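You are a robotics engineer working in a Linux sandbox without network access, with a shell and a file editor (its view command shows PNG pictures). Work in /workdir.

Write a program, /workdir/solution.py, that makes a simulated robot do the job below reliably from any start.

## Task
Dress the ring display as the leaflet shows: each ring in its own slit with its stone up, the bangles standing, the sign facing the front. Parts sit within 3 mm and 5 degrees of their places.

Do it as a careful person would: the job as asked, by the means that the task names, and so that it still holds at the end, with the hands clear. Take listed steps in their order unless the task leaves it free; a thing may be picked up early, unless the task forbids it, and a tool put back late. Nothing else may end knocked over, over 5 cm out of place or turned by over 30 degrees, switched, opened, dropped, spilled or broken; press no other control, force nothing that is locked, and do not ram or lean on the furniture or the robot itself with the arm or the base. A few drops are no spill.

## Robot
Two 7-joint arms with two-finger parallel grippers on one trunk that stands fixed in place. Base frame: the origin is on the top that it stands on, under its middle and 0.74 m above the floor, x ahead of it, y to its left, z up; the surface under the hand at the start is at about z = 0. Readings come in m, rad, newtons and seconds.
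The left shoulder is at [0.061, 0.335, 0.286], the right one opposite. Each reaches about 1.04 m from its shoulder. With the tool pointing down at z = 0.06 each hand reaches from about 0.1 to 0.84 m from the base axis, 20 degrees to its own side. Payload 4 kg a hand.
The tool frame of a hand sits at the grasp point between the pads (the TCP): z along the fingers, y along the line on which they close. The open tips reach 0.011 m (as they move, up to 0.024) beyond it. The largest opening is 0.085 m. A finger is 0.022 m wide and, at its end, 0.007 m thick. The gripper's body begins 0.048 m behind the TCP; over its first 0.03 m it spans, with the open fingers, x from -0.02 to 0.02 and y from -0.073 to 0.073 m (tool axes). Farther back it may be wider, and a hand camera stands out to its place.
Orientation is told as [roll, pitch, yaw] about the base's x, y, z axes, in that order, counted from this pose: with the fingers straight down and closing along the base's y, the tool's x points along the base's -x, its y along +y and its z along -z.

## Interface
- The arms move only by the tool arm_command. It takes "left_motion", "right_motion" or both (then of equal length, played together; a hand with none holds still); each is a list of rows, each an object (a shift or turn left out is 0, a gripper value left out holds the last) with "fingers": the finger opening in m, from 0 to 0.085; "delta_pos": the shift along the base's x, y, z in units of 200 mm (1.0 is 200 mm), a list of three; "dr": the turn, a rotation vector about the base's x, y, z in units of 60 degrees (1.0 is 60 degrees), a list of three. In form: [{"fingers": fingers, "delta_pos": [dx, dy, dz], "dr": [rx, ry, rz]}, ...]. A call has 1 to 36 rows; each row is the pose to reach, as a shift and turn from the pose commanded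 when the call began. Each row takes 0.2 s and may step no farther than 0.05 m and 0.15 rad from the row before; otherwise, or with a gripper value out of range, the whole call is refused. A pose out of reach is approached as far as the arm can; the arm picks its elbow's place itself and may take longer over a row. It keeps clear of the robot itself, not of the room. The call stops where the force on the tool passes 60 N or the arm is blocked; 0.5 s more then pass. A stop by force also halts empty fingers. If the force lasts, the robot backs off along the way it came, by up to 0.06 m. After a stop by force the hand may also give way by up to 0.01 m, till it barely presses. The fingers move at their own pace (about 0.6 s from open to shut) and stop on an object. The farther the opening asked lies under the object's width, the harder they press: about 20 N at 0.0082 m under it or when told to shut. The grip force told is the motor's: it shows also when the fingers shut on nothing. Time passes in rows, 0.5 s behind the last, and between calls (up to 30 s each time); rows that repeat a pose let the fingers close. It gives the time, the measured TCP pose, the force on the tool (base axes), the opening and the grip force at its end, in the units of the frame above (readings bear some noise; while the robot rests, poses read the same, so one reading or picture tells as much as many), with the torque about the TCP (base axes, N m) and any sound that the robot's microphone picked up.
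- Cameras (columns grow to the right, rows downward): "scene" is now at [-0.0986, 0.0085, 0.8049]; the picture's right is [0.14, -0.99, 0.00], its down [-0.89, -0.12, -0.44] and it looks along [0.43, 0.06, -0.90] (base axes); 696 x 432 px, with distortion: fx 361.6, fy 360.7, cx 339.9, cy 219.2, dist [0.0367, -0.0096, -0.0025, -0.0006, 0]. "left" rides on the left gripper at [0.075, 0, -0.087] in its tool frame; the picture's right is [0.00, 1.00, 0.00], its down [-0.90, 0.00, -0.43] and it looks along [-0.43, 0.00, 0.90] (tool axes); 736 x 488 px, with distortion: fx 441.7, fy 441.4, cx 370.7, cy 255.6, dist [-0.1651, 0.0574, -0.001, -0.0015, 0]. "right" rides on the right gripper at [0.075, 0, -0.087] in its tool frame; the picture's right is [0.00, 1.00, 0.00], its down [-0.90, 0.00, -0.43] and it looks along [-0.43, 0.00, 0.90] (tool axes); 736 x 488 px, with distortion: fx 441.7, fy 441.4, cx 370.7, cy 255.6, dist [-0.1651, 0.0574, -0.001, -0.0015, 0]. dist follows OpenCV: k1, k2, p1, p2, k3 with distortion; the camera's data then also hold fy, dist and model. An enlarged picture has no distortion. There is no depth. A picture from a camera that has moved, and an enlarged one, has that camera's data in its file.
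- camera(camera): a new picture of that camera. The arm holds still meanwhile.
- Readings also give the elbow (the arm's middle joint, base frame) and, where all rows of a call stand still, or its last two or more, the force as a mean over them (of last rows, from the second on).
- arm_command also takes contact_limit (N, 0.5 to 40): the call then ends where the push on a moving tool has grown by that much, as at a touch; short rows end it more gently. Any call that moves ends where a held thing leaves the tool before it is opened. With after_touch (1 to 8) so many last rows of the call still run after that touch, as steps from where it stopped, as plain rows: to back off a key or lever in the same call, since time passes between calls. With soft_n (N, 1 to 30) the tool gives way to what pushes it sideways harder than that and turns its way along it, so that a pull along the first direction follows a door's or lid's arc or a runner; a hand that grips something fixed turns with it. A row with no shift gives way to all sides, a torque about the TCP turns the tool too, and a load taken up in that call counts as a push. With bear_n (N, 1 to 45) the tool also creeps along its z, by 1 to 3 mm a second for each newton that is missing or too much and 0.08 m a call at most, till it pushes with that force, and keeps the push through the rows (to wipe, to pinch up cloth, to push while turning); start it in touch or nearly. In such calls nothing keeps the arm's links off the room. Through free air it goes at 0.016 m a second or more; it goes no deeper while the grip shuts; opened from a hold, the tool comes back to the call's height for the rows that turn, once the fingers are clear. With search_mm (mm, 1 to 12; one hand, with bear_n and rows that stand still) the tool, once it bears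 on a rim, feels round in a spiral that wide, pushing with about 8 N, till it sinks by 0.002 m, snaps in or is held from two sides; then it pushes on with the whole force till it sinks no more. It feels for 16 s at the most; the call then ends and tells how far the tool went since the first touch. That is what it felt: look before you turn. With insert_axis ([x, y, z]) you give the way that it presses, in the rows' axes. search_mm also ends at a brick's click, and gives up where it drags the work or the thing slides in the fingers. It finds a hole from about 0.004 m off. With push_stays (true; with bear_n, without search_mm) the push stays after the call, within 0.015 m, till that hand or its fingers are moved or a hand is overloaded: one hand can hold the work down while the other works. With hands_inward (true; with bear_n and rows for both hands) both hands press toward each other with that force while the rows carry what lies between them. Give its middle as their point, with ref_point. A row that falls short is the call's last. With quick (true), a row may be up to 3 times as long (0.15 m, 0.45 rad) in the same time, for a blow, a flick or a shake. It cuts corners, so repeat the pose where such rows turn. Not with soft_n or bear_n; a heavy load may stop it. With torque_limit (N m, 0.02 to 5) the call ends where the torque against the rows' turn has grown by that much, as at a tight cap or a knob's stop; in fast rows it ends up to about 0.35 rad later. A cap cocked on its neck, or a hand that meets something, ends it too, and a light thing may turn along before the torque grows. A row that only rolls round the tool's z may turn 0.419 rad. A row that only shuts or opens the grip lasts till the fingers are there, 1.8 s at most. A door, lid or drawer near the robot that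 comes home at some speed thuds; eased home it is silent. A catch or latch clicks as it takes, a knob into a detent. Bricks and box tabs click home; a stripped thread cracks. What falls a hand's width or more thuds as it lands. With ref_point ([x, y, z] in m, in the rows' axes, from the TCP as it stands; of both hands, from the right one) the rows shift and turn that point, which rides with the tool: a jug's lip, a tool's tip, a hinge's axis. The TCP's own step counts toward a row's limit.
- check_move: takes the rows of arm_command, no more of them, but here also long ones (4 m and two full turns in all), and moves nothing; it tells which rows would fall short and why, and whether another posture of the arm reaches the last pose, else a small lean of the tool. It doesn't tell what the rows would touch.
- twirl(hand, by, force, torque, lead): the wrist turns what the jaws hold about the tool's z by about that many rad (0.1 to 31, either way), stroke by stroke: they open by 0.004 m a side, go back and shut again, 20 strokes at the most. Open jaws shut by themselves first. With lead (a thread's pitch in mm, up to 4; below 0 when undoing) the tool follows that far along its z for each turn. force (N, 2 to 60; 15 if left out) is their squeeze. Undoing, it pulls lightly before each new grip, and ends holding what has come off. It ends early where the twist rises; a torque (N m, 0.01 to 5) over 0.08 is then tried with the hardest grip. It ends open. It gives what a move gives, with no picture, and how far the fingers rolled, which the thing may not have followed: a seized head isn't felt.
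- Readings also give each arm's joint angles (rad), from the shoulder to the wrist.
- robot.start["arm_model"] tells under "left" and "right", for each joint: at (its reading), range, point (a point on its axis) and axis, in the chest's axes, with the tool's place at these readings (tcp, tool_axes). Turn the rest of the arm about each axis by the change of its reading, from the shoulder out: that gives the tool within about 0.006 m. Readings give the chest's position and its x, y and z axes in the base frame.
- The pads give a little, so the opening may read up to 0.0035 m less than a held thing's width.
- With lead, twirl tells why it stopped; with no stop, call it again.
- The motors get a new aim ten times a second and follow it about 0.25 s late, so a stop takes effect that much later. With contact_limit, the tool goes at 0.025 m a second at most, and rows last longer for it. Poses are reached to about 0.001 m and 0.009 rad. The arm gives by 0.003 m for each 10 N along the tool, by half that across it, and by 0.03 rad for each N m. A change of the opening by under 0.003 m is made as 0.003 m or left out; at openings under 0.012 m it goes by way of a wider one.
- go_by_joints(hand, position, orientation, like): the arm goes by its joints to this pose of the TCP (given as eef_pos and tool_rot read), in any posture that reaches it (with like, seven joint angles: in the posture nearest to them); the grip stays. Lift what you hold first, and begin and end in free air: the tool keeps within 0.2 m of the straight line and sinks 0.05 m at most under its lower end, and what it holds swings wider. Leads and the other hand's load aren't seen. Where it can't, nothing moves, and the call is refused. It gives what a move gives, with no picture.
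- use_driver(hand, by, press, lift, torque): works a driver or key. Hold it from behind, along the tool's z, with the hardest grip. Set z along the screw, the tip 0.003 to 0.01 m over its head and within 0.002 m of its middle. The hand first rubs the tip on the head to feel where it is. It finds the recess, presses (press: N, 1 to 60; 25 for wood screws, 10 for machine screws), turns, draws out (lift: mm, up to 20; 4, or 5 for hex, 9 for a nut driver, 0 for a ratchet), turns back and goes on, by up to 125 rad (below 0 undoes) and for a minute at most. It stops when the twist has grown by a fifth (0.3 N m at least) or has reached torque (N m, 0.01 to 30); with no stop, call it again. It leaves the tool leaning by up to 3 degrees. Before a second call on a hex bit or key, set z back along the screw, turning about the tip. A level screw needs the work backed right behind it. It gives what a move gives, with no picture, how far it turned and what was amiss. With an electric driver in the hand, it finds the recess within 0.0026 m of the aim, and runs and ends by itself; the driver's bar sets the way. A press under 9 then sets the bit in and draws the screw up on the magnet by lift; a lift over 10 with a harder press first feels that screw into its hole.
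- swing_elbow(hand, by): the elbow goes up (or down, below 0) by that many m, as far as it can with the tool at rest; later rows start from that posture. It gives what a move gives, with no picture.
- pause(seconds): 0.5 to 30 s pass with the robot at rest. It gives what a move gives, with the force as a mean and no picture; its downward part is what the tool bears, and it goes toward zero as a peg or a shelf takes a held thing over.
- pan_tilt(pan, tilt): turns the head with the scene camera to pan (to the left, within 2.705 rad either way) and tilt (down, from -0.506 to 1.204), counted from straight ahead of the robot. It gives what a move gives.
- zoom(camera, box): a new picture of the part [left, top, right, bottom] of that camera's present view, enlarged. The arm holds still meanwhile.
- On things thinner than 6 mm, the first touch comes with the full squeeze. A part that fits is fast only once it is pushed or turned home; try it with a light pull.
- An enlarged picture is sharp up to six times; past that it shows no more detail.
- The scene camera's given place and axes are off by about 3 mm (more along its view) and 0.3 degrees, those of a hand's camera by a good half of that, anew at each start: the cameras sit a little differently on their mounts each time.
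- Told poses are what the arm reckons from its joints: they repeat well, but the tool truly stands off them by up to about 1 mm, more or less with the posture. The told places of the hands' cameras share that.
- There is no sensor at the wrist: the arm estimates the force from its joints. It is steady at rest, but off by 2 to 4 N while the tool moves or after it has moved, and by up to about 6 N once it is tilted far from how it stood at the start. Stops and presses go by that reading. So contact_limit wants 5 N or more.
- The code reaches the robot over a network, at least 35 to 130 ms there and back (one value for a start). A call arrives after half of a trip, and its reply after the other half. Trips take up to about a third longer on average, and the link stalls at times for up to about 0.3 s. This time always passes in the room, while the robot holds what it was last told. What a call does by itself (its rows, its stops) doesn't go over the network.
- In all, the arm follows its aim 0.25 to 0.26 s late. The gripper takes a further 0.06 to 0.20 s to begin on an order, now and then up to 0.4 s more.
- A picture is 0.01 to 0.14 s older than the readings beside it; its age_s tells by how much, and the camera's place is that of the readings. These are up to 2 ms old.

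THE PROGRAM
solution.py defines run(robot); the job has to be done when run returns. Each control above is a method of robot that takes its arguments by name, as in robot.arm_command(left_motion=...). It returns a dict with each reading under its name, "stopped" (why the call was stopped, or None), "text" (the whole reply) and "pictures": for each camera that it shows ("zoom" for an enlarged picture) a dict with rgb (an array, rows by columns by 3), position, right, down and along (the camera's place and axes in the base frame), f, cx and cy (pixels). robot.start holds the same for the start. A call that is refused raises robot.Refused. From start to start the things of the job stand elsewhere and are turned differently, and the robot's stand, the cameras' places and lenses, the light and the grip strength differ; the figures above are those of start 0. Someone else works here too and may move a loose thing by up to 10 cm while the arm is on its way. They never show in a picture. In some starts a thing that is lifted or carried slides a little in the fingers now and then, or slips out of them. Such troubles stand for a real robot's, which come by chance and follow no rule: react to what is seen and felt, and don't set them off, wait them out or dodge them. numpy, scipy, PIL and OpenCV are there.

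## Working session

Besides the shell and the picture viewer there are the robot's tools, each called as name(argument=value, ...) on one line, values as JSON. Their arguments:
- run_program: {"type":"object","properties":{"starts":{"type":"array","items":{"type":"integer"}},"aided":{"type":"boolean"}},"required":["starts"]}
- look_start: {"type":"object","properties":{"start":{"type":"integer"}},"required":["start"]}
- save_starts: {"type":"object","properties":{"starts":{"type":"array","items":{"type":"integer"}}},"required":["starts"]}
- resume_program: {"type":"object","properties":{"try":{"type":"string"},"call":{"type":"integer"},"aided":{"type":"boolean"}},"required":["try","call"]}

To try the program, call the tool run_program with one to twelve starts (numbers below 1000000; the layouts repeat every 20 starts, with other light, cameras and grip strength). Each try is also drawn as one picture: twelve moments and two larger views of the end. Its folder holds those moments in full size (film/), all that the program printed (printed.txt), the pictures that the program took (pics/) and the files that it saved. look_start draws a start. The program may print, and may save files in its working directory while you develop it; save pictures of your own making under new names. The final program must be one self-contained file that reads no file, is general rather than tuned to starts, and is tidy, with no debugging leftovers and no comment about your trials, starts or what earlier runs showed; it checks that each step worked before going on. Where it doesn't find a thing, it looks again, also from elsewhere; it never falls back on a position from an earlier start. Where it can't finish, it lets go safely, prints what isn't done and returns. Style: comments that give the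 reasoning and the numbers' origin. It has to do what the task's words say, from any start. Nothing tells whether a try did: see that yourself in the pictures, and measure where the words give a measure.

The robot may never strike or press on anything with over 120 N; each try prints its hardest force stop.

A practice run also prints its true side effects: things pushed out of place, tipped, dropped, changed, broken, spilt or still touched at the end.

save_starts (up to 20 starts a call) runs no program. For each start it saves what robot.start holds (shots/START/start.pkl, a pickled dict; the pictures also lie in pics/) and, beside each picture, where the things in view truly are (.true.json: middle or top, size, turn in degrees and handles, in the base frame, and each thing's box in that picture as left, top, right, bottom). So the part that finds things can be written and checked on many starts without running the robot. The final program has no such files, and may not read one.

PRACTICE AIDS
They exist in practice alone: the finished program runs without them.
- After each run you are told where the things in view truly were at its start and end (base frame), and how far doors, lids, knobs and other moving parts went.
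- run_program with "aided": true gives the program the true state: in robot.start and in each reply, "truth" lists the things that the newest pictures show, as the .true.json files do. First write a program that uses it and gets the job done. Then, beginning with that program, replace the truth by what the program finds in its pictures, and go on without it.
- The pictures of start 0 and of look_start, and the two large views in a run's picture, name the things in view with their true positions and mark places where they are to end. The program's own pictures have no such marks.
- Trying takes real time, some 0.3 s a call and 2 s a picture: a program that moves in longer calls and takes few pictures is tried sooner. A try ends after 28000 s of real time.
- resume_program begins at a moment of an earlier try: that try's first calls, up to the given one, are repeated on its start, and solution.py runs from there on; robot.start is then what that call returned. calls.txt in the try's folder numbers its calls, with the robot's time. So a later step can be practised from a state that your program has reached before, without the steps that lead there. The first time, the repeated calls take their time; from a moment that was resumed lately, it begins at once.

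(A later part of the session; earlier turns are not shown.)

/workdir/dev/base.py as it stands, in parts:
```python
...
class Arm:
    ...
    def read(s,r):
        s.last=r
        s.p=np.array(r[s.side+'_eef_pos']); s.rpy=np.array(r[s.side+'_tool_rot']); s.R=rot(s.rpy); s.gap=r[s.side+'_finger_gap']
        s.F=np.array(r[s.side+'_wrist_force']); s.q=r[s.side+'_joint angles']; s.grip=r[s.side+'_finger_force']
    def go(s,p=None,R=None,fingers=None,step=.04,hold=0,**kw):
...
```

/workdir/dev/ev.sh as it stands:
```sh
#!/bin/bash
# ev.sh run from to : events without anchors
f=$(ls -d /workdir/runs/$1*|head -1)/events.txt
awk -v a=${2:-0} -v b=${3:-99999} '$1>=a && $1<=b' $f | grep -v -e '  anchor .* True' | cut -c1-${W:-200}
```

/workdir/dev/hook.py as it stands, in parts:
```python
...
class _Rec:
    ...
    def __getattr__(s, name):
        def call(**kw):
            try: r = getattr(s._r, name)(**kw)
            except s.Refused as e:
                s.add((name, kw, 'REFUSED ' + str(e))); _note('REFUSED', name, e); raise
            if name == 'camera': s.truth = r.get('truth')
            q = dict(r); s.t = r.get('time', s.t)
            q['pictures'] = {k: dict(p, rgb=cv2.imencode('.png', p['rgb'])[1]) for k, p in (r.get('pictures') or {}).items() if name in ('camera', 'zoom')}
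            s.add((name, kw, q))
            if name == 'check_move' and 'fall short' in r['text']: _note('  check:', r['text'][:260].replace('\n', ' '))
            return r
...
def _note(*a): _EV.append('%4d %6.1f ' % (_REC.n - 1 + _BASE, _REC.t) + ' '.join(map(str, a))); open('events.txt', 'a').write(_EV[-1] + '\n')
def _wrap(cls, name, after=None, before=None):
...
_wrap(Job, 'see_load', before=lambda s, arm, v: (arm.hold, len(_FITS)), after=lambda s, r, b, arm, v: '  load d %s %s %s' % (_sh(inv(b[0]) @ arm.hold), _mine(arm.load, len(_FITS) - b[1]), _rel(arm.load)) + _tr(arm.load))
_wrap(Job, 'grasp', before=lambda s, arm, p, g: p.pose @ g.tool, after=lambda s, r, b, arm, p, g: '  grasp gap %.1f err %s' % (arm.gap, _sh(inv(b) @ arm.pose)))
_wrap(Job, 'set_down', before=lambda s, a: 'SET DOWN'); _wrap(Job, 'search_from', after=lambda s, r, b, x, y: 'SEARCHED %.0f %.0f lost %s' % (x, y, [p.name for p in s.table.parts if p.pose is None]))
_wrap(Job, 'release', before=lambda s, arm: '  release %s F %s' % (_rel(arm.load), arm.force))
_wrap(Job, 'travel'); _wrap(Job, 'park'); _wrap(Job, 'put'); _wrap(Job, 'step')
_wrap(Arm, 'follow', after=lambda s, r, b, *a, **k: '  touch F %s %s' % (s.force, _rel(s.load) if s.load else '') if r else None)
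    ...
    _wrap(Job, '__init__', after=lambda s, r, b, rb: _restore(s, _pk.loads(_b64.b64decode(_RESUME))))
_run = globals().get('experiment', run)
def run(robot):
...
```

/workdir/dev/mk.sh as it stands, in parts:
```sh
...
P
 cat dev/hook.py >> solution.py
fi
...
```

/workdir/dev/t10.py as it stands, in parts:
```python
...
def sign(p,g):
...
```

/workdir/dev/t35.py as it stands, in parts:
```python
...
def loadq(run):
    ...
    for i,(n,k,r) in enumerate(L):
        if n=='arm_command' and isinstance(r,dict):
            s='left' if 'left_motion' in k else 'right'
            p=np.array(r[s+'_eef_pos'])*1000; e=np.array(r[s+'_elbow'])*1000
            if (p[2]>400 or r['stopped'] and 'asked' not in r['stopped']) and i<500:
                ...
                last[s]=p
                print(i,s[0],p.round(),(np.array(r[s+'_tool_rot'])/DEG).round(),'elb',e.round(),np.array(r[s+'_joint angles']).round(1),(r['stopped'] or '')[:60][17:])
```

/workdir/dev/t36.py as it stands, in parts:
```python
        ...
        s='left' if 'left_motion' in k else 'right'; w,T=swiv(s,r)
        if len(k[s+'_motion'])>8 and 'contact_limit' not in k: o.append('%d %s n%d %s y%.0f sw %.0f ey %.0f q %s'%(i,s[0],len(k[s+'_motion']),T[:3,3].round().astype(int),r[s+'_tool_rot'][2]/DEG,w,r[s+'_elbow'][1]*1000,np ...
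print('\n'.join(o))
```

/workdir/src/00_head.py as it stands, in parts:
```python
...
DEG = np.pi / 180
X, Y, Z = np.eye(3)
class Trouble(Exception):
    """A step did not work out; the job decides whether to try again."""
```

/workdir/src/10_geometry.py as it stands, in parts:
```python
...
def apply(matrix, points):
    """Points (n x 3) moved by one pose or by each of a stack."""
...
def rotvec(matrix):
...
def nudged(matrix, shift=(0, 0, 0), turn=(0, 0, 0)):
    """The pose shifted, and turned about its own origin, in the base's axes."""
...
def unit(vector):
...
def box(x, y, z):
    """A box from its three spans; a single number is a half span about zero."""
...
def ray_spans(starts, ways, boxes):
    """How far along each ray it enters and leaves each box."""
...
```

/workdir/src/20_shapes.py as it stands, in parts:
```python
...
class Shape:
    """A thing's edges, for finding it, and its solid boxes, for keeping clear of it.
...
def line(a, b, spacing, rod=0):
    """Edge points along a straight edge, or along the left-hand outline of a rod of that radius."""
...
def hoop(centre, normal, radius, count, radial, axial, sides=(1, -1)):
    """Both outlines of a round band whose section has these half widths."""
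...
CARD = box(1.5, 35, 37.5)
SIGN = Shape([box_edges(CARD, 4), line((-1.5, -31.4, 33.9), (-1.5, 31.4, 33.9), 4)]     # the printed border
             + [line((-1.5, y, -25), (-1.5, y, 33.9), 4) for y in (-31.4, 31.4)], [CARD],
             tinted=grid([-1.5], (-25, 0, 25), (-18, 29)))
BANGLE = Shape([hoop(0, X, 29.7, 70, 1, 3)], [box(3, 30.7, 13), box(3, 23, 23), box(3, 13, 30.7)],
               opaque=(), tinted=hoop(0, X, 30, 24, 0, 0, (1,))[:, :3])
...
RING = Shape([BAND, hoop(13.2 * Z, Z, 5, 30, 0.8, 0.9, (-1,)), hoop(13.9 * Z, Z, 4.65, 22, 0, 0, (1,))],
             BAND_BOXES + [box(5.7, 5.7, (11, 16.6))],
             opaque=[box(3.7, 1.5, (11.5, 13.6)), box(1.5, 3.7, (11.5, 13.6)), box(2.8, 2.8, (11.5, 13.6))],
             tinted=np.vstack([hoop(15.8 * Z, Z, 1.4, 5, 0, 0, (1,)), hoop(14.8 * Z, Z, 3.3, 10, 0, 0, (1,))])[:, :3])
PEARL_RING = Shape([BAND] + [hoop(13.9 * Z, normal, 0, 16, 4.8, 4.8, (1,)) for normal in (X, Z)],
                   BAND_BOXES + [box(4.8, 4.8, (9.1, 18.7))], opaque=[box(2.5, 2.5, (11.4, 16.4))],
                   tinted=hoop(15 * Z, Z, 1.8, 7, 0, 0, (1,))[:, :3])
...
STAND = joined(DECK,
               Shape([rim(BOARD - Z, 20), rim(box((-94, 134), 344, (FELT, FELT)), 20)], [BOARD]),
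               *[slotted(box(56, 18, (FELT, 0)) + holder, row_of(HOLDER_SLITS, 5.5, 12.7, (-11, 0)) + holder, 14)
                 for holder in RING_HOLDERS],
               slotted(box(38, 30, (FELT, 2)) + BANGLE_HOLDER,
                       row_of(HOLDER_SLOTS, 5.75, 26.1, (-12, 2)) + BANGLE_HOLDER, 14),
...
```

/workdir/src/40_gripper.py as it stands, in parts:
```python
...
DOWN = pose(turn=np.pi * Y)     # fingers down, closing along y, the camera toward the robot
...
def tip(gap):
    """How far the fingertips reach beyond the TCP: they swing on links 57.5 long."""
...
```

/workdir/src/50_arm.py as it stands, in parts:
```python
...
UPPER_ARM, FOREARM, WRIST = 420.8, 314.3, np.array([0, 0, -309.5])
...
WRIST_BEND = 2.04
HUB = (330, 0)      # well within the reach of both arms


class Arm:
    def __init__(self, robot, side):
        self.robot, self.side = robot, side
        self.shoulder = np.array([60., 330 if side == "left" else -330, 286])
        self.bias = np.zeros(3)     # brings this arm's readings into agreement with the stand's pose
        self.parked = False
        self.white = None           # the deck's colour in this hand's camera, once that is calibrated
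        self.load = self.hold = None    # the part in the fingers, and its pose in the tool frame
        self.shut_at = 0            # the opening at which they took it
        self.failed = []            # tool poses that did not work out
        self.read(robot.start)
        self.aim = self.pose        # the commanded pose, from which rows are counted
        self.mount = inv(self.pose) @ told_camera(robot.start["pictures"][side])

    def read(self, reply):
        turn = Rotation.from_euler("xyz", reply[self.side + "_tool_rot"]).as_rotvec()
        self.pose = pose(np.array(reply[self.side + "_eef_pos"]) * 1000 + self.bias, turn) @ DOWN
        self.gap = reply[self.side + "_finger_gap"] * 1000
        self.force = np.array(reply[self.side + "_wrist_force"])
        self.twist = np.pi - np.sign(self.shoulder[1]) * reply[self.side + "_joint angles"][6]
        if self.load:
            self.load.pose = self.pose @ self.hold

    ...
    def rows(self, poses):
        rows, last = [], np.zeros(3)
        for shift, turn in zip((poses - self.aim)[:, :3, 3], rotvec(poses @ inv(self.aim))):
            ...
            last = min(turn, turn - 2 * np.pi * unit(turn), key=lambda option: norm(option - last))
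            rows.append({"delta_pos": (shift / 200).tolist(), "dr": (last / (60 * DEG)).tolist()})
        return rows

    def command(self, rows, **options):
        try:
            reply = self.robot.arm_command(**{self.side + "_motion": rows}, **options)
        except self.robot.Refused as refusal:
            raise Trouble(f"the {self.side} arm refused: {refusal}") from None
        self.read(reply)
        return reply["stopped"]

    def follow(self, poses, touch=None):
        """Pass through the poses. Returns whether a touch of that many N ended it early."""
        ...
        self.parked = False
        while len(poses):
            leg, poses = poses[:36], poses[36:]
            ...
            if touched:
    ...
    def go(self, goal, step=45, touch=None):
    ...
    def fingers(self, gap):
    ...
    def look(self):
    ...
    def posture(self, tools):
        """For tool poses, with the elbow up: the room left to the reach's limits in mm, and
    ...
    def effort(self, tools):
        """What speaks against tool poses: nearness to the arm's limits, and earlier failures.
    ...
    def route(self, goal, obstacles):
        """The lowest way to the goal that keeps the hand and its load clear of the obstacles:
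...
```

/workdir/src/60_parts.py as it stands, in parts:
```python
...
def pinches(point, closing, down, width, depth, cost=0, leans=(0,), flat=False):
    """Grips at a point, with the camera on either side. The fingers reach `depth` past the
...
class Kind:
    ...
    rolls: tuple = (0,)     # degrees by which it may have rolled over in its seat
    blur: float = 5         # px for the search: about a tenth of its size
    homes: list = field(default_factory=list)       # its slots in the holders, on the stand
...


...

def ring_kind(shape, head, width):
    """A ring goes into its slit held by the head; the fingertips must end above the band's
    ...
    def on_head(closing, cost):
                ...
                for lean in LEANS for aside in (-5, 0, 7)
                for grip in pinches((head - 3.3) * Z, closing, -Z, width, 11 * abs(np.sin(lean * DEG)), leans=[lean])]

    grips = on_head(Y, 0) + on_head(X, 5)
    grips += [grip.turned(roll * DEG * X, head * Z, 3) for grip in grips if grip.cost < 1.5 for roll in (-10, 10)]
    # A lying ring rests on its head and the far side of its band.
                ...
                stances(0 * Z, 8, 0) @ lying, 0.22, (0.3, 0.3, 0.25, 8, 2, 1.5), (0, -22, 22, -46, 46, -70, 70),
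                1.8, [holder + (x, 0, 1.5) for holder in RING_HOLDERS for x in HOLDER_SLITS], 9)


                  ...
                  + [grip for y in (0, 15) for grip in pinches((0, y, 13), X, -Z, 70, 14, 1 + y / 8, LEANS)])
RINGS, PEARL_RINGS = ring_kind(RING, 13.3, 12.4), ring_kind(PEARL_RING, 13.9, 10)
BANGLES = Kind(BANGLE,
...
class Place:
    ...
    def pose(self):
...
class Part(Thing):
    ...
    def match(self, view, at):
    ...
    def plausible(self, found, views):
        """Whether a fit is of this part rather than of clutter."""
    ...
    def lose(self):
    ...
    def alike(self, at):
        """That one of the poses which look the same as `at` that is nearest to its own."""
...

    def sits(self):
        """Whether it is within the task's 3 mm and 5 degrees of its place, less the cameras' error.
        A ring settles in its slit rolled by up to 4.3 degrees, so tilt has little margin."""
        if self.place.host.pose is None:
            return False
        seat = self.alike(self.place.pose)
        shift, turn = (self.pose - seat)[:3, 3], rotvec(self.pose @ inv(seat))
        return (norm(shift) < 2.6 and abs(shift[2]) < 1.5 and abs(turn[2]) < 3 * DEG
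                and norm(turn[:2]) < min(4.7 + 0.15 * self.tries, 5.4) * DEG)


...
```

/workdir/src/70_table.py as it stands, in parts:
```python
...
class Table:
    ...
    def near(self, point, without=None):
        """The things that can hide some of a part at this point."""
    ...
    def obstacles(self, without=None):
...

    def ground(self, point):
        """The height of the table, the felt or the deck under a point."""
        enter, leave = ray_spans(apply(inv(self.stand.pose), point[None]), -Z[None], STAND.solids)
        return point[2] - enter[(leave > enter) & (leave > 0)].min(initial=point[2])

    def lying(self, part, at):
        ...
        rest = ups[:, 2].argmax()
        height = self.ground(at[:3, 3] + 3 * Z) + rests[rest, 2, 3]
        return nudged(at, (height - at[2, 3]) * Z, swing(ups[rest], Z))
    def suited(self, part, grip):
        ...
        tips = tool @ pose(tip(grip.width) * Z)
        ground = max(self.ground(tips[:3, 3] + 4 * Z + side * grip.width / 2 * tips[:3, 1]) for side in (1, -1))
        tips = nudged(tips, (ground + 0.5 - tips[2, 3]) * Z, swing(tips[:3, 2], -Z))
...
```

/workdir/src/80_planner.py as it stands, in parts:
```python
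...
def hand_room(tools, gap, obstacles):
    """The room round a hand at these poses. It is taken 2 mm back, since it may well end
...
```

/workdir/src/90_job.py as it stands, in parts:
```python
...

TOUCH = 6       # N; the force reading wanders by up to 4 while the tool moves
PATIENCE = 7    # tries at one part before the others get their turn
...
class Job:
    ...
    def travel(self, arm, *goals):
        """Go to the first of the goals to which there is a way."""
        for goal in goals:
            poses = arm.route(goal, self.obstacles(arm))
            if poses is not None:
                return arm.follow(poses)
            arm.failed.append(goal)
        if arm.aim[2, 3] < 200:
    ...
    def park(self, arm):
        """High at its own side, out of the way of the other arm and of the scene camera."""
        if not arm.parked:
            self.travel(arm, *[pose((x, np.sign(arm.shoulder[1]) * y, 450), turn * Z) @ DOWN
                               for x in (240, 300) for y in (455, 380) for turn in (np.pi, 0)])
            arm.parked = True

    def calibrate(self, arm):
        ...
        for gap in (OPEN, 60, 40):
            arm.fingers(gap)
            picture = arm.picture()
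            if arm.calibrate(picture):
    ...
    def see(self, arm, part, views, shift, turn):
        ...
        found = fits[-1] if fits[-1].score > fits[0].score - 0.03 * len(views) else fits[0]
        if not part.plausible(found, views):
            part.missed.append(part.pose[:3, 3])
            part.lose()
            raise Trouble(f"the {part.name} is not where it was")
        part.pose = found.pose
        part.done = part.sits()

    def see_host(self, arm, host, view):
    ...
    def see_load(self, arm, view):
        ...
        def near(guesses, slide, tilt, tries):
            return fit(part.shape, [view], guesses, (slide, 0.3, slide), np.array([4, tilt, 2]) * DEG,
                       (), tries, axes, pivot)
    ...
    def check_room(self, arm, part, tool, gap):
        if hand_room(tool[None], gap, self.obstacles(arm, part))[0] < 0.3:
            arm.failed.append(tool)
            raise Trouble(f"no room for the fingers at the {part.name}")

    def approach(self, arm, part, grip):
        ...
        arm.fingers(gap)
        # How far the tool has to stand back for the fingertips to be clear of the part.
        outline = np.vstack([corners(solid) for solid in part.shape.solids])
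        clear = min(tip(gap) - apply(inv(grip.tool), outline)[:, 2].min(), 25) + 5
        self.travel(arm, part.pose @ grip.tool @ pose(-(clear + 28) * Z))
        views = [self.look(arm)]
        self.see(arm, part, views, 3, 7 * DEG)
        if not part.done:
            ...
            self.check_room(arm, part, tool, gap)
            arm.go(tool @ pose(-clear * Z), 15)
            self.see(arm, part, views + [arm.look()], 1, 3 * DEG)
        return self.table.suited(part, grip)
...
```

View /workdir/v/a.png

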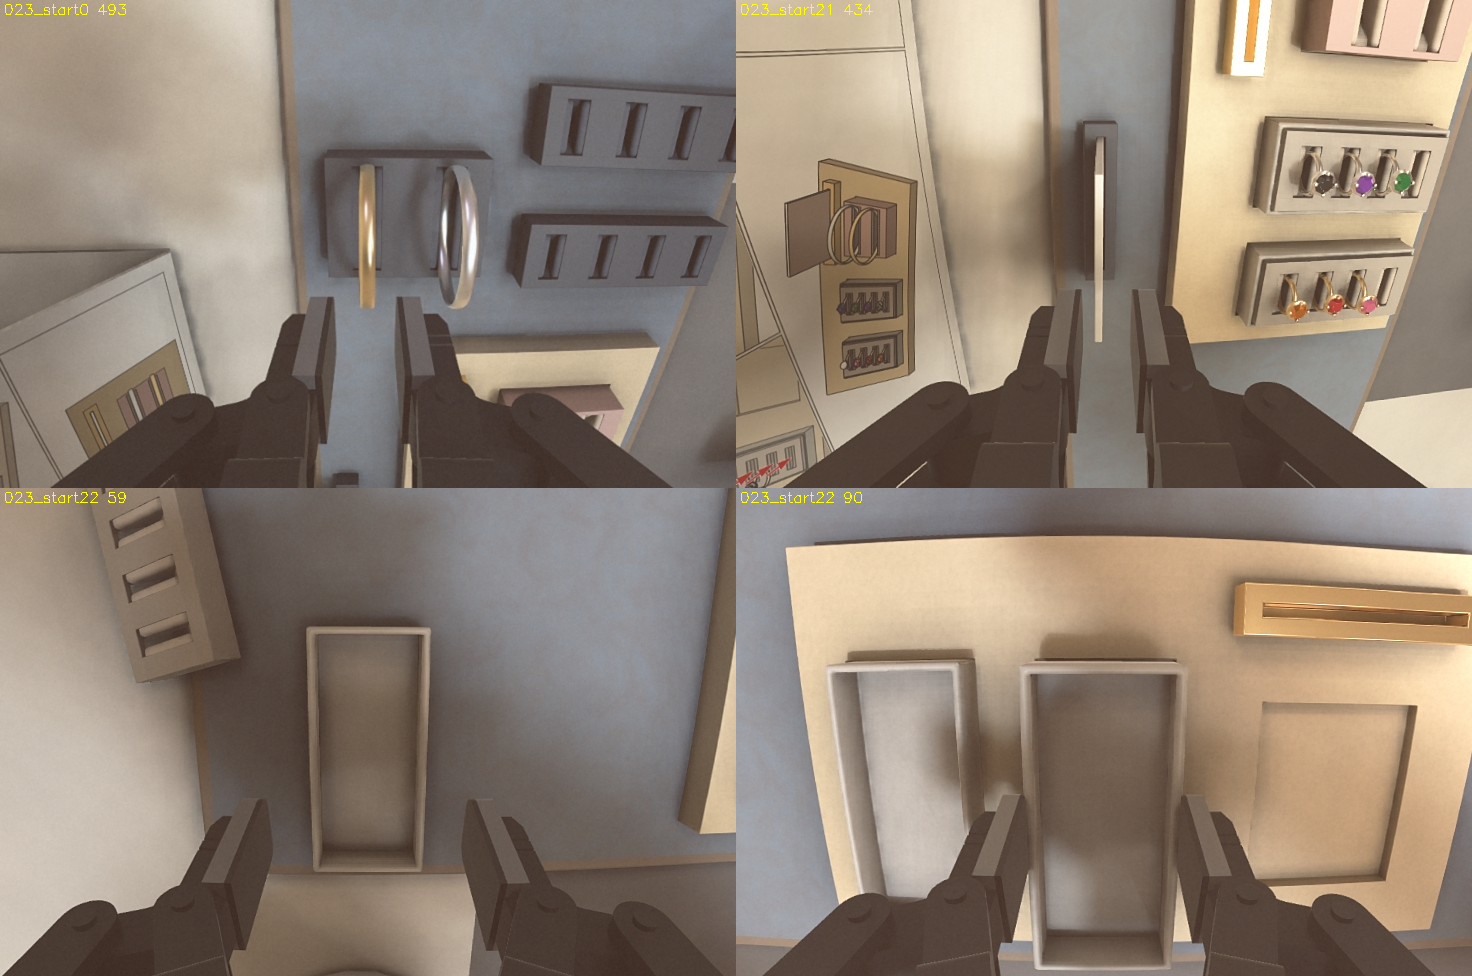

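```bash
cd /workdir/dev; W=200 ./ev.sh 023_start21 210 228; W=200 ./ev.sh 023_start21 484 490; cat > t39.py <<'E'
from t35 import *
L=loadq(sys.argv[1])
for i in range(int(sys.argv[2]),int(sys.argv[3])):
    n,k,r=L[i]
    if n=='arm_command':
        s='left' if 'left_motion' in k else 'right'; m=k[s+'_motion']
        print(i,s[0],len(m),'d',(np.array(m[-1].get('delta_pos',[0]*3))*200).round(1),m[-1].get('fingers',''),k.get('contact_limit',''),'t%.1f'%r['time'],(np.array(r[s+'_eef_pos'])*1000).round(1),(np.array(r[s+'_tool_rot'])/DEG).round(1),'gap %.1f'%(1000*r[s+'_finger_gap']),r[s+'_finger_force'],np.round(r[s+'_wrist_force'],1),np.round(r[s+'_joint angles'],1),(r['stopped'] or '')[:70])
    elif n not in('pause','camera','zoom'): print(i,n,k if n!='check_move' else '',r if isinstance(r,str) else r['text'][:150].replace('\n',' '))
E
python t39.py 023_start21 216 229;  python t39.py 023_start21 486 490
```

```text
 210  275.1   host d (0.1 0.1 0.0|0.0 -0.0 0.0) q0.52 c0.75 s0.16
 210  275.1   see pink ring (252.1 -24.6 42.5|-2.4 -0.7 1.2) q0.40 c0.67 s0.06 / *q0.39 c0.68 s0.06 m0.35 DONE off (-0.2 0.1 0.1|-2.4 -1.0 0.8) T [242 -17  46] tilt 2
 210  275.1 TAKE pearl ring (229.1 -357.9 25.7|-2.3 -0.4 -0.4) left w10 c0.0 tool (223.9 -356.5 60.7|2.3 0.4 179.6) -> (226.5 -24.9 78.4|0.1 -0.3 -179.5) 
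 215  280.9   see pearl ring (229.0 -357.7 25.6|-1.4 0.5 0.3) q0.58 c0.62 s0.17 / *q0.57 c0.64 s0.17 m0.32  T [ 219 -350   30] tilt 1
 218  283.7   see pearl ring (229.1 -357.8 25.6|-1.7 0.3 -0.1) q0.58 c1.28 s0.36 / *q0.57 c1.27 s0.35 m0.32  T [ 219 -350   30] tilt 1
 222  290.2 TROUBLE the fingers did not shut on the pearl ring as they should
 222  290.2 TAKE pearl ring (229.1 -357.8 25.6|-1.7 0.3 -0.1) left w10 c3.0 tool (234.3 -353.1 60.2|-11.7 0.3 -0.1) -> (226.5 -28.5 78.1|-9.9 -0.3 -179.5) 
 227  298.5   see pearl ring (229.0 -357.7 25.6|16.7 -0.9 -0.6) q0.64 c0.59 s0.19 / *q0.57 c0.64 s0.17 m0.26  T [ 219 -351   30] tilt 16
 228  300.8 TROUBLE the left arm stopped short: out of reach
 228  300.8 TAKE pearl ring (229.0 -357.7 25.6|16.7 -0.9 -0.6) right w10 c1.0 tool (238.3 -367.4 57.8|17.0 10.6 2.8) -> (221.5 -24.9 76.9|0.1 11.7 -179.5) 
 485  605.0   see pearl ring (229.1 -358.0 25.8|22.3 2.6 -0.9) q0.55 c1.31 s0.32 / *q0.54 c1.31 s0.31 m0.79  T [ 220 -347   30] tilt 22
 489  615.6 TROUBLE the fingers did not shut on the pearl ring as they should
 489  615.6 TAKE pearl ring (229.1 -358.0 25.8|22.3 2.6 -0.9) right w10 c1.0 tool (240.2 -370.9 56.3|23.0 13.7 3.8) -> (221.5 -24.9 76.9|0.1 11.7 -179.5) 
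216 l 2 d [  0.2  -1.1 -27.9]   t282.6 [ 213.5 -348.2   73.5] [   1.5   -0.6 -179.7] gap 22.5 0.1 [0.  1.4 0.7] [ 1.2  1.2 -0.6  0.7  0.6  1.4 -1.6] 
219 l 7 d [ -0.2  -0.3 -12.8]  6 t286.4 [ 213.4 -348.3   60.3] [  1.5  -0.5 179.8] gap 22.5 0.0 [-0.9  0.   2.5] [ 1.2  1.2 -0.6  0.7  0.6  1.3 -1.6] 
220 l 1 d [0 0 0] 0.0  t287.6 [ 213.7 -350.2   66.9] [  2.1  -0.2 179.9] gap 0.0 32.0 [-0.5 -0.4  6.6] [ 1.2  1.2 -0.6  0.7  0.6  1.3 -1.6] 
221 l 1 d [0 0 0] 0.0225  t289.0 [ 213.7 -350.2   67.1] [  2.1  -0.2 179.9] gap 22.9 0.0 [-0.5 -0.5  0.4] [ 1.2  1.2 -0.6  0.7  0.6  1.3 -1.6] 
222 l 3 d [ 0.1  0.7 25. ]   t290.2 [ 213.1 -348.1   85.6] [  1.6  -0.3 179.9] gap 22.9 0.1 [-0.3 -0.4 -0.9] [ 1.2  1.2 -0.6  0.6  0.6  1.4 -1.5] 
223 l 1 d [0 0 0] 0.022  t291.1 [ 213.1 -348.1   86.3] [  1.6  -0.2 179.9] gap 22.9 0.0 [-0.2 -0.4 -0.8] [ 1.2  1.2 -0.6  0.6  0.6  1.4 -1.5] 
224 check_move  every row is in reach
225 l 28 d [10.2 11.4 15.3]   t297.4 [ 222.5 -337.   100.6] [-11.4   0.1  -0.4] gap 22.9 0.1 [ 1.2 -1.6  0.9] [ 0.9  1.2 -1.1  1.   1.   1.2  1.3] 
228 l 3 d [ -1.2 -21.3 -27. ]   t300.8 [ 222.5 -354.6   76.5] [ 4.7 -0.7 -0.5] gap 22.9 0.0 [-0.1  0.6  0.6] [ 1.3  1.4 -1.   0.1  1.   1.7  1.8] 
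486 r 7 d [ -5.5   4.8 -11.9]  6 t607.4 [ 227.7 -359.6   58. ] [ -24.9  -24.6 -171.1] gap 34.0 23.9 [-0.1 -0.7  0.1] [-0.   0.7  0.5  2.3 -0.5  1.   1.1] 
487 r 1 d [0 0 0] 0.0  t613.0 [ 227.8 -359.8   58. ] [ -24.8  -24.6 -171. ] gap 34.0 23.8 [-0.1 -0.7  0.2] [-0.   0.7  0.5  2.3 -0.5  1.   1.1] 
488 r 1 d [0 0 0] 0.034  t614.4 [ 227.8 -359.8   58. ] [ -24.8  -24.6 -171. ] gap 34.0 0.1 [-0.1 -0.7  0.2] [-0.   0.7  0.5  2.3 -0.5  1.   1.1] 
489 r 3 d [11.  -8.9 20.6]   t615.6 [ 238.5 -368.4   78.7] [ -24.8  -24.5 -171. ] gap 34.0 0.0 [-0.8  0.4 -0.1] [-0.   0.7  0.6  2.2 -0.4  1.   1. ] 
```

```bash
cd /workdir; python - <<'E'
import re
def sub(f,a,b,n=1):
    s=open(f).read(); assert s.count(a)>=1,(f,a); assert n!=1 or s.count(a)==1,(f,a,s.count(a)); open(f,'w').write(s.replace(a,b))
A='src/50_arm.py'
sub(A,"""HUB = (330, 0)      # well within the reach of both arms
""","""HUB = (330, 0)      # well within the reach of both arms
# The left tool's place and the joint angles, with the elbow straight up; the right arm mirrors
# them. Parked, an arm is out of the way of the other one and of the scene camera.
READY = (380, 100, 280), (0.62, 0.23, 0, 1.68, 0, 1.23, -0.62)
PARKED = (240, 430, 480), (-0.51, -0.22, 0, 1.49, 0, 1.87, 0.51)
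""")
sub(A,"""        self.twist = np.pi""","""        self.elbow = np.array(reply[self.side + "_elbow"]) * 1000
        self.twist = np.pi""")
sub(A,"""    def command(self, rows, **options):
        try:
            reply = self.robot.arm_command(**{self.side + "_motion": rows}, **options)
        except self.robot.Refused as refusal:
            raise Trouble(f"the {self.side} arm refused: {refusal}") from None
        self.read(reply)
        return reply["stopped"]
""","""    def call(self, control, **arguments):
        try:
            reply = control(**arguments)
        except self.robot.Refused as refusal:
            raise Trouble(f"the {self.side} arm refused: {refusal}") from None
        self.read(reply)
        return reply["stopped"]

    def command(self, rows, **options):
        return self.call(self.robot.arm_command, **{self.side + "_motion": rows}, **options)

    def station(self, which):
        (x, y, z), _ = which
        return pose((x, y * np.sign(self.shoulder[1]), z), np.pi * Z) @ DOWN

    def go_by_joints(self, station):
        \"\"\"On the way to its parking place the upper arm passes the vertical, where a straight
        path may flip the shoulder over. A way by the joints cannot.\"\"\"
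        goal = self.station(station)
        stopped = self.call(self.robot.go_by_joints, hand=self.side, position=(goal[:3, 3] / 1000).tolist(),
                            orientation=[0, 0, np.pi], like=list(station[1]))
        self.aim, self.parked = self.pose, station is PARKED and not stopped
        if stopped:
            raise Trouble(f"the {self.side} arm stopped short: {stopped}")

    def journey(self, poses):
        \"\"\"Follow a long way. Left to itself, the elbow wanders sideways, and there is a wall.\"\"\"
        for leg in np.array_split(poses, len(poses) // 15 + 1):
            sideways = unit(np.cross(apply(self.pose, WRIST[None])[0] - self.shoulder, Z))
            if abs((self.elbow - self.shoulder) @ sideways) > 70:
                with suppress(self.robot.Refused):
                    self.read(self.robot.swing_elbow(hand=self.side, by=0.3))
            self.follow(leg)
""")
sub(A,"""        self.parked = False
        while len(poses):""","""        while len(poses):""")
J='src/90_job.py'
sub(J,"""        for goal in goals:
            poses = arm.route(goal, self.obstacles(arm))
            if poses is not None:
                return arm.follow(poses)
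""","""        if arm.parked:
            arm.go_by_joints(READY)
        for goal in goals:
            poses = arm.route(goal, self.obstacles(arm))
            if poses is not None:
                return arm.journey(poses)
""")
sub(J,"""        \"\"\"High at its own side, out of the way of the other arm and of the scene camera.\"\"\"
        if not arm.parked:
            self.travel(arm, *[pose((x, np.sign(arm.shoulder[1]) * y, 450), turn * Z) @ DOWN
                               for x in (240, 300) for y in (455, 380) for turn in (np.pi, 0)])
            arm.parked = True
""","""        if not arm.parked:
            ready = arm.station(READY)
            self.travel(arm, ready, nudged(ready, (-40, 0, 20)), nudged(ready, (0, ready[1, 3], 20)))
            arm.go_by_joints(PARKED)
""")
sub(J,"""        if not part.plausible(found, views):
            part.missed.append(part.pose[:3, 3])
            part.lose()
            raise Trouble(f"the {part.name} is not where it was")
        part.pose = found.pose
        part.done = part.sits()
""","""        # The hand's shadow shifts all colours, so the part need only look more like itself than like its fellows.
        likes = {other: max(other.match(view, found.pose) for view in views)
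                 for other in self.table.parts if other.shape is part.shape}
        if found.quality < kind.least or found.coverage < 0.15 or likes[part] < 0.5 * max(likes.values()):
            part.missed.append(part.pose[:3, 3])
            part.lose()
            raise Trouble(f"the {part.name} is not where it was")
        part.settle(found.pose)
""")
sub(J,"""np.array([4, tilt, 2]) * DEG,""","""np.array([part.kind.askew, tilt, 2]) * DEG,""")
sub(J,"""        if hand_room(tool[None], gap, self.obstacles(arm, part))[0] < 0.3:
            arm.failed.append(tool)
            raise Trouble(f"no room for the fingers at the {part.name}")
""","""        if hand_room(tool[None], gap, self.obstacles(arm, part))[0] < 0.3 or arm.posture(tool[None])[0] < -8:
            arm.failed.append(tool)
            raise Trouble(f"no room or no reach for the hand at the {part.name}")
""")
sub(J,"""        arm.fingers(gap)
        # How far the tool""","""        # How far the tool""")
sub(J,"""        self.travel(arm, part.pose @ grip.tool @ pose(-(clear + 28) * Z))
        views = [self.look(arm)]
""","""        # The first look is from above all that stands on the table, in case the part is not as
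        # it seemed, and from one side, since a bangle or the sign shows only its edge from the grip.
        tool = part.pose @ grip.tool @ pose(-(clear + 20) * Z)
        tool = nudged(tool, max(TALLEST + tip(gap) + 15 - tool[2, 3], 0) * Z)
        looks = tool @ pose(np.outer((30, -30, 0), Y))
        self.travel(arm, *looks[np.argsort(arm.effort(looks) + (0, 0, 3))])
        arm.fingers(gap)
        views = [self.look(arm)]
""")
sub(J,"""            arm.go(tool @ pose(-clear * Z), 15)
""","""            self.travel(arm, tool @ pose(-clear * Z))
""")
sub(J,"""TOUCH = 6 ""","""TALLEST = 85    # the top of the sign
TOUCH = 6 """)
P='src/60_parts.py'
sub(P,"""    blur: float = 5 ""","""    askew: float = 0.7      # degrees by which it may lean against the faces of the fingers
    blur: float = 5 """)
sub(P,"""                1.8, [holder""","""                4, 1.8, [holder""")
sub(P,"""for grip in pinches((head - 3.3) * Z,""","""for grip in pinches(tips * Z,""")
sub(P,"def ring_kind(shape, head, width):","def ring_kind(shape, head, width, tips):")
sub(P,"ring_kind(RING, 13.3, 12.4), ring_kind(PEARL_RING, 13.9, 10)","ring_kind(RING, 13.3, 12.4, 10.1), ring_kind(PEARL_RING, 13.9, 10, 11.1)")
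sub(P,"for roll in (-10, 10)]","for roll in (-10, 10)]")
sub(P,"head * Z, 3) for grip","head * Z, 5) for grip")
sub(P,"""    def sits(self):
        \"\"\"Whether it is within the task's 3 mm and 5 degrees of its place, less the cameras' error.
        A ring settles in its slit rolled by up to 4.3 degrees, so tilt has little margin.\"\"\"
        if self.place.host.pose is None:
            return False
        seat = self.alike(self.place.pose)
        shift, turn = (self.pose - seat)[:3, 3], rotvec(self.pose @ inv(seat))
        return (norm(shift) < 2.6 and abs(shift[2]) < 1.5 and abs(turn[2]) < 3 * DEG
                and norm(turn[:2]) < min(4.7 + 0.15 * self.tries, 5.4) * DEG)
""","""    def settle(self, at):
        \"\"\"Take up a measured pose. The part is done if that is within the task's 3 mm and 5 degrees
        of its place, less the cameras' error. A ring rests rolled by up to 4.3 degrees, so tilt has
        little margin.\"\"\"
        self.pose, self.done = at, False
        if self.place.host.pose is not None:
            seat = self.alike(self.place.pose)
            shift, turn = (at - seat)[:3, 3], rotvec(at @ inv(seat))
            self.done = (norm(shift) < 2.6 and abs(shift[2]) < 1.5 and abs(turn[2]) < 3 * DEG
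                         and norm(turn[:2]) < min(4.7 + 0.15 * self.tries, 5.4) * DEG)
            if self.done:
                # Whichever way round it went in, its slots count from the front.
                self.pose = at @ inv(seat) @ self.place.pose
""")
S='src/20_shapes.py'
sub(S,"""             + [line((-1.5, y, -25), (-1.5, y, 33.9), 4) for y in (-31.4, 31.4)], [CARD],""",
"""             + [line((-1.5, y, -25), (-1.5, y, 33.9), 4) for y in (-31.4, 31.4)]
             # Seen edge on, only the short edges tell where it is.
             + [line((-1, y, z), (1, y, z), 0.4) for y in (-35, 35) for z in (-37.5, 37.5)], [CARD],""")
sub(S,"""BANGLE = Shape([hoop(0, X, 29.7, 70, 1, 3)], [box(3, 30.7, 13), box(3, 23, 23), box(3, 13, 30.7)],""",
"""BANGLE = Shape([hoop(0, X, 29.7, 70, 1, 3)] + [line(-1.5 * end, 1.5 * end, 0.4, 30.7) for end in (X, -X)],
               [box(3, 30.7, 13), box(3, 23, 23), box(3, 13, 30.7)],""")
T='src/70_table.py'
sub(T,"""    def ground(self, point):
        \"\"\"The height of the table, the felt or the deck under a point.\"\"\"
        enter, leave = ray_spans(apply(inv(self.stand.pose), point[None]), -Z[None], STAND.solids)
        return point[2] - enter[(leave > enter) & (leave > 0)].min(initial=point[2])
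""","""    def ground(self, point, without):
        \"\"\"The height of whatever is under a point.\"\"\"
        drop = point[2]
        for thing in self.near(point, without):
            enter, leave = ray_spans(apply(inv(thing.pose), point[None]), -thing.pose[None, 2, :3], thing.shape.solids)
            drop = enter[(leave > enter) & (leave > 0)].min(initial=drop)
        return point[2] - drop
""")
sub(T,"self.ground(at[:3, 3] + 3 * Z)","self.ground(at[:3, 3] + 3 * Z, part)")
sub(T,"* tips[:3, 1]) for side","* tips[:3, 1], part) for side")
H='dev/hook.py'
sub(H,"_wrap(Job, 'travel');","_wrap(Arm, 'go_by_joints'); _wrap(Job, 'travel');")
sub(H,"""            if name == 'check_move' and""","""            if name == 'swing_elbow': _note('  swing', r['text'][:0], r[kw['hand'] + '_elbow'])
            if name == 'check_move' and""")
sub(H,"_run = globals()","""_pr = print
def print(*a):
    if not str(a[0]).startswith('Trying'): _pr(*a)
def _limit(s, p):
    if _REC.t > globals().get('_TMAX', 1300): raise SystemError('time')
_wrap(Job, 'step', before=_limit)
_run = globals()""")
E
dev/mk.sh -
```

```text
1938 solution.py
```

run_program(starts=[40,41,42], aided=true)

```text
start 40: the program ran to its end; ended at 810 s after 701 calls; force stops 0; side effects: none; picture: runs/024_start40/film.png
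truly, at the start (base frame, m): empty ring frame middle [0.266, 0.194, 0.019], turned -92.0 degrees; slotted ring pad middle [0.413, 0.147, 0.017], turned -36.0 degrees; empty ring frame middle [0.19, 0.286, 0.019], turned -49.0 degrees; slotted ring pad middle [0.378, 0.318, 0.018], turned -4.0 degrees; white pearl cocktail ring middle [0.219, -0.25, 0.03], turned -90.0 degrees; pink cocktail ring middle [0.191, -0.185, 0.029], turned -90.0 degrees; red cocktail ring middle [0.275, -0.25, 0.029], turned -90.0 degrees; orange cocktail ring middle [0.247, -0.185, 0.029], turned -90.0 degrees; blue cocktail ring middle [0.191, -0.25, 0.029], turned -90.0 degrees; green cocktail ring middle [0.275, -0.185, 0.029], turned -90.0 degrees; purple cocktail ring middle [0.247, -0.25, 0.029], turned -90.0 degrees; black cocktail ring middle [0.219, -0.185, 0.029], turned -90.0 degrees; slotted bangle block middle [0.39, -0.321, 0.022], turned -134.0 degrees; round gold display bangle middle [0.369, -0.205, 0.045], turned -90.0 degrees; round silver display bangle middle [0.331, -0.205, 0.045], turned -90.0 degrees; new season sign middle [0.385, 0.04, 0.047], turned -90.0 degrees
truly, at the end (base frame, m): empty ring frame middle [0.253, 0.015, 0.03], turned -90.0 degrees; slotted ring pad middle [0.253, 0.083, 0.033], turned -90.0 degrees; empty ring frame middle [0.253, 0.083, 0.03], turned -90.0 degrees; slotted ring pad middle [0.253, 0.015, 0.033], turned 90.0 degrees; white pearl cocktail ring middle [0.284, 0.084, 0.047], turned 90.0 degrees; pink cocktail ring middle [0.264, 0.083, 0.046], turned 92.0 degrees; red cocktail ring middle [0.242, 0.084, 0.046], turned 91.0 degrees; orange cocktail ring middle [0.221, 0.083, 0.046], turned -90.0 degrees; blue cocktail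 ring middle [0.285, 0.015, 0.046], turned 90.0 degrees; green cocktail ring middle [0.264, 0.015, 0.046], turned 89.0 degrees; purple cocktail ring middle [0.242, 0.015, 0.046], turned 90.0 degrees; black cocktail ring middle [0.221, 0.015, 0.046], turned -90.0 degrees; slotted bangle block middle [0.254, -0.069, 0.033], turned -90.0 degrees; round gold display bangle middle [0.238, -0.069, 0.064], turned -90.0 degrees; round silver display bangle middle [0.27, -0.069, 0.064], turned -90.0 degrees; new season sign middle [0.32, -0.068, 0.064], turned -90.0 degrees
The display is dressed.

start 41: the program ran to its end; ended at 916 s after 740 calls; force stops 0; side effects: none; picture: runs/024_start41/film.png
truly, at the start (base frame, m): empty ring frame middle [0.23, 0.09, 0.019], turned -90.0 degrees; slotted ring pad middle [0.394, 0.085, 0.018], turned 57.0 degrees; empty ring frame middle [0.157, 0.161, 0.017], turned 89.0 degrees; slotted ring pad middle [0.44, 0.189, 0.014], turned 75.0 degrees; white pearl cocktail ring middle [0.219, -0.35, 0.03], turned -90.0 degrees; pink cocktail ring middle [0.191, -0.285, 0.029], turned -90.0 degrees; red cocktail ring middle [0.275, -0.35, 0.029], turned -90.0 degrees; orange cocktail ring middle [0.247, -0.285, 0.029], turned -90.0 degrees; blue cocktail ring middle [0.191, -0.35, 0.029], turned -90.0 degrees; green cocktail ring middle [0.275, -0.285, 0.029], turned -90.0 degrees; purple cocktail ring middle [0.247, -0.35, 0.029], turned -90.0 degrees; black cocktail ring middle [0.219, -0.285, 0.029], turned -90.0 degrees; slotted bangle block middle [0.324, -0.42, 0.022], turned 30.0 degrees; round gold display bangle middle [0.369, -0.305, 0.045], turned -90.0 degrees; round silver display bangle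 middle [0.331, -0.305, 0.045], turned -90.0 degrees; new season sign middle [0.385, -0.06, 0.047], turned -90.0 degrees
truly, at the end (base frame, m): empty ring frame middle [0.253, -0.084, 0.03], turned -90.0 degrees; slotted ring pad middle [0.253, -0.017, 0.033], turned 90.0 degrees; empty ring frame middle [0.253, -0.017, 0.03], turned -90.0 degrees; slotted ring pad middle [0.253, -0.084, 0.033], turned 90.0 degrees; white pearl cocktail ring middle [0.285, -0.017, 0.047], turned 89.0 degrees; pink cocktail ring middle [0.263, -0.017, 0.046], turned 89.0 degrees; red cocktail ring middle [0.242, -0.017, 0.046], turned 89.0 degrees; orange cocktail ring middle [0.221, -0.016, 0.046], turned -90.0 degrees; blue cocktail ring middle [0.284, -0.084, 0.046], turned 90.0 degrees; green cocktail ring middle [0.263, -0.084, 0.046], turned -91.0 degrees; purple cocktail ring middle [0.242, -0.084, 0.046], turned -90.0 degrees; black cocktail ring middle [0.221, -0.084, 0.046], turned 90.0 degrees; slotted bangle block middle [0.253, -0.169, 0.033], turned 90.0 degrees; round gold display bangle middle [0.237, -0.169, 0.064], turned -90.0 degrees; round silver display bangle middle [0.27, -0.169, 0.064], turned -90.0 degrees; new season sign middle [0.321, -0.169, 0.064], turned -90.0 degrees
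The display is dressed.

start 42: the program ran to its end; ended at 779 s after 636 calls; force stops 0; side effects: none; picture: runs/024_start42/film.png
truly, at the start (base frame, m): empty ring frame middle [0.171, 0.25, 0.019], turned -66.0 degrees; slotted ring pad middle [0.397, 0.235, 0.018], turned 26.0 degrees; empty ring frame middle [0.23, 0.325, 0.019], turned -90.0 degrees; slotted ring pad middle [0.308, 0.406, 0.017], turned -76.0 degrees; pink cocktail ring middle [0.191, -0.135, 0.029], turned -90.0 degrees; blue cocktail ring middle [0.191, -0.2, 0.029], turned -90.0 degrees; black cocktail ring middle [0.219, -0.135, 0.029], turned -90.0 degrees; slotted bangle block middle [0.42, -0.264, 0.02], turned 101.0 degrees; round gold display bangle middle [0.369, -0.155, 0.045], turned -90.0 degrees; round silver display bangle middle [0.331, -0.155, 0.045], turned -90.0 degrees; new season sign middle [0.385, 0.09, 0.047], turned -90.0 degrees; ring display leaflet middle [0.575, 0.101, 0.133], turned -89.0 degrees; ring display board middle [0.288, 0.05, 0.014], turned -90.0 degrees; display deck middle [0.268, 0.05, 0.023], turned -90.0 degrees; pink polishing cloth middle [0.341, -0.434, 0.039], its own corners [[0.388, -0.357, 0.016], [0.348, -0.42, 0.005], [0.377, -0.536, 0.063], [0.296, -0.391, 0.041]], 23% lying open; cloth basket middle [0.423, -0.45, 0.04], turned -90.0 degrees
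truly, at the end (base frame, m): empty ring frame middle [0.253, 0.133, 0.03], turned -90.0 degrees; slotted ring pad middle [0.253, 0.134, 0.033], turned -90.0 degrees; empty ring frame middle [0.254, 0.066, 0.03], turned -90.0 degrees; slotted ring pad middle [0.255, 0.066, 0.033], turned -90.0 degrees; white pearl cocktail ring middle [0.284, 0.134, 0.047], turned 90.0 degrees; pink cocktail ring middle [0.263, 0.133, 0.046], turned 90.0 degrees; red cocktail ring middle [0.242, 0.134, 0.046], turned 90.0 degrees; orange cocktail ring middle [0.221, 0.134, 0.046], turned 90.0 degrees; blue cocktail ring middle [0.287, 0.066, 0.046], turned 90.0 degrees; green cocktail ring middle [0.265, 0.066, 0.046], turned 90.0 degrees; purple cocktail ring middle [0.244, 0.066, 0.046], turned 90.0 degrees; black cocktail ring middle [0.223, 0.069, 0.044], turned -90.0 degrees; slotted bangle block middle [0.254, -0.018, 0.033], turned 91.0 degrees; round gold display bangle middle [0.238, -0.018, 0.064], turned -89.0 degrees; round silver display bangle middle [0.269, -0.018, 0.064], turned -89.0 degrees; new season sign middle [0.32, -0.018, 0.064], turned -90.0 degrees
Not done: black ring.
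```

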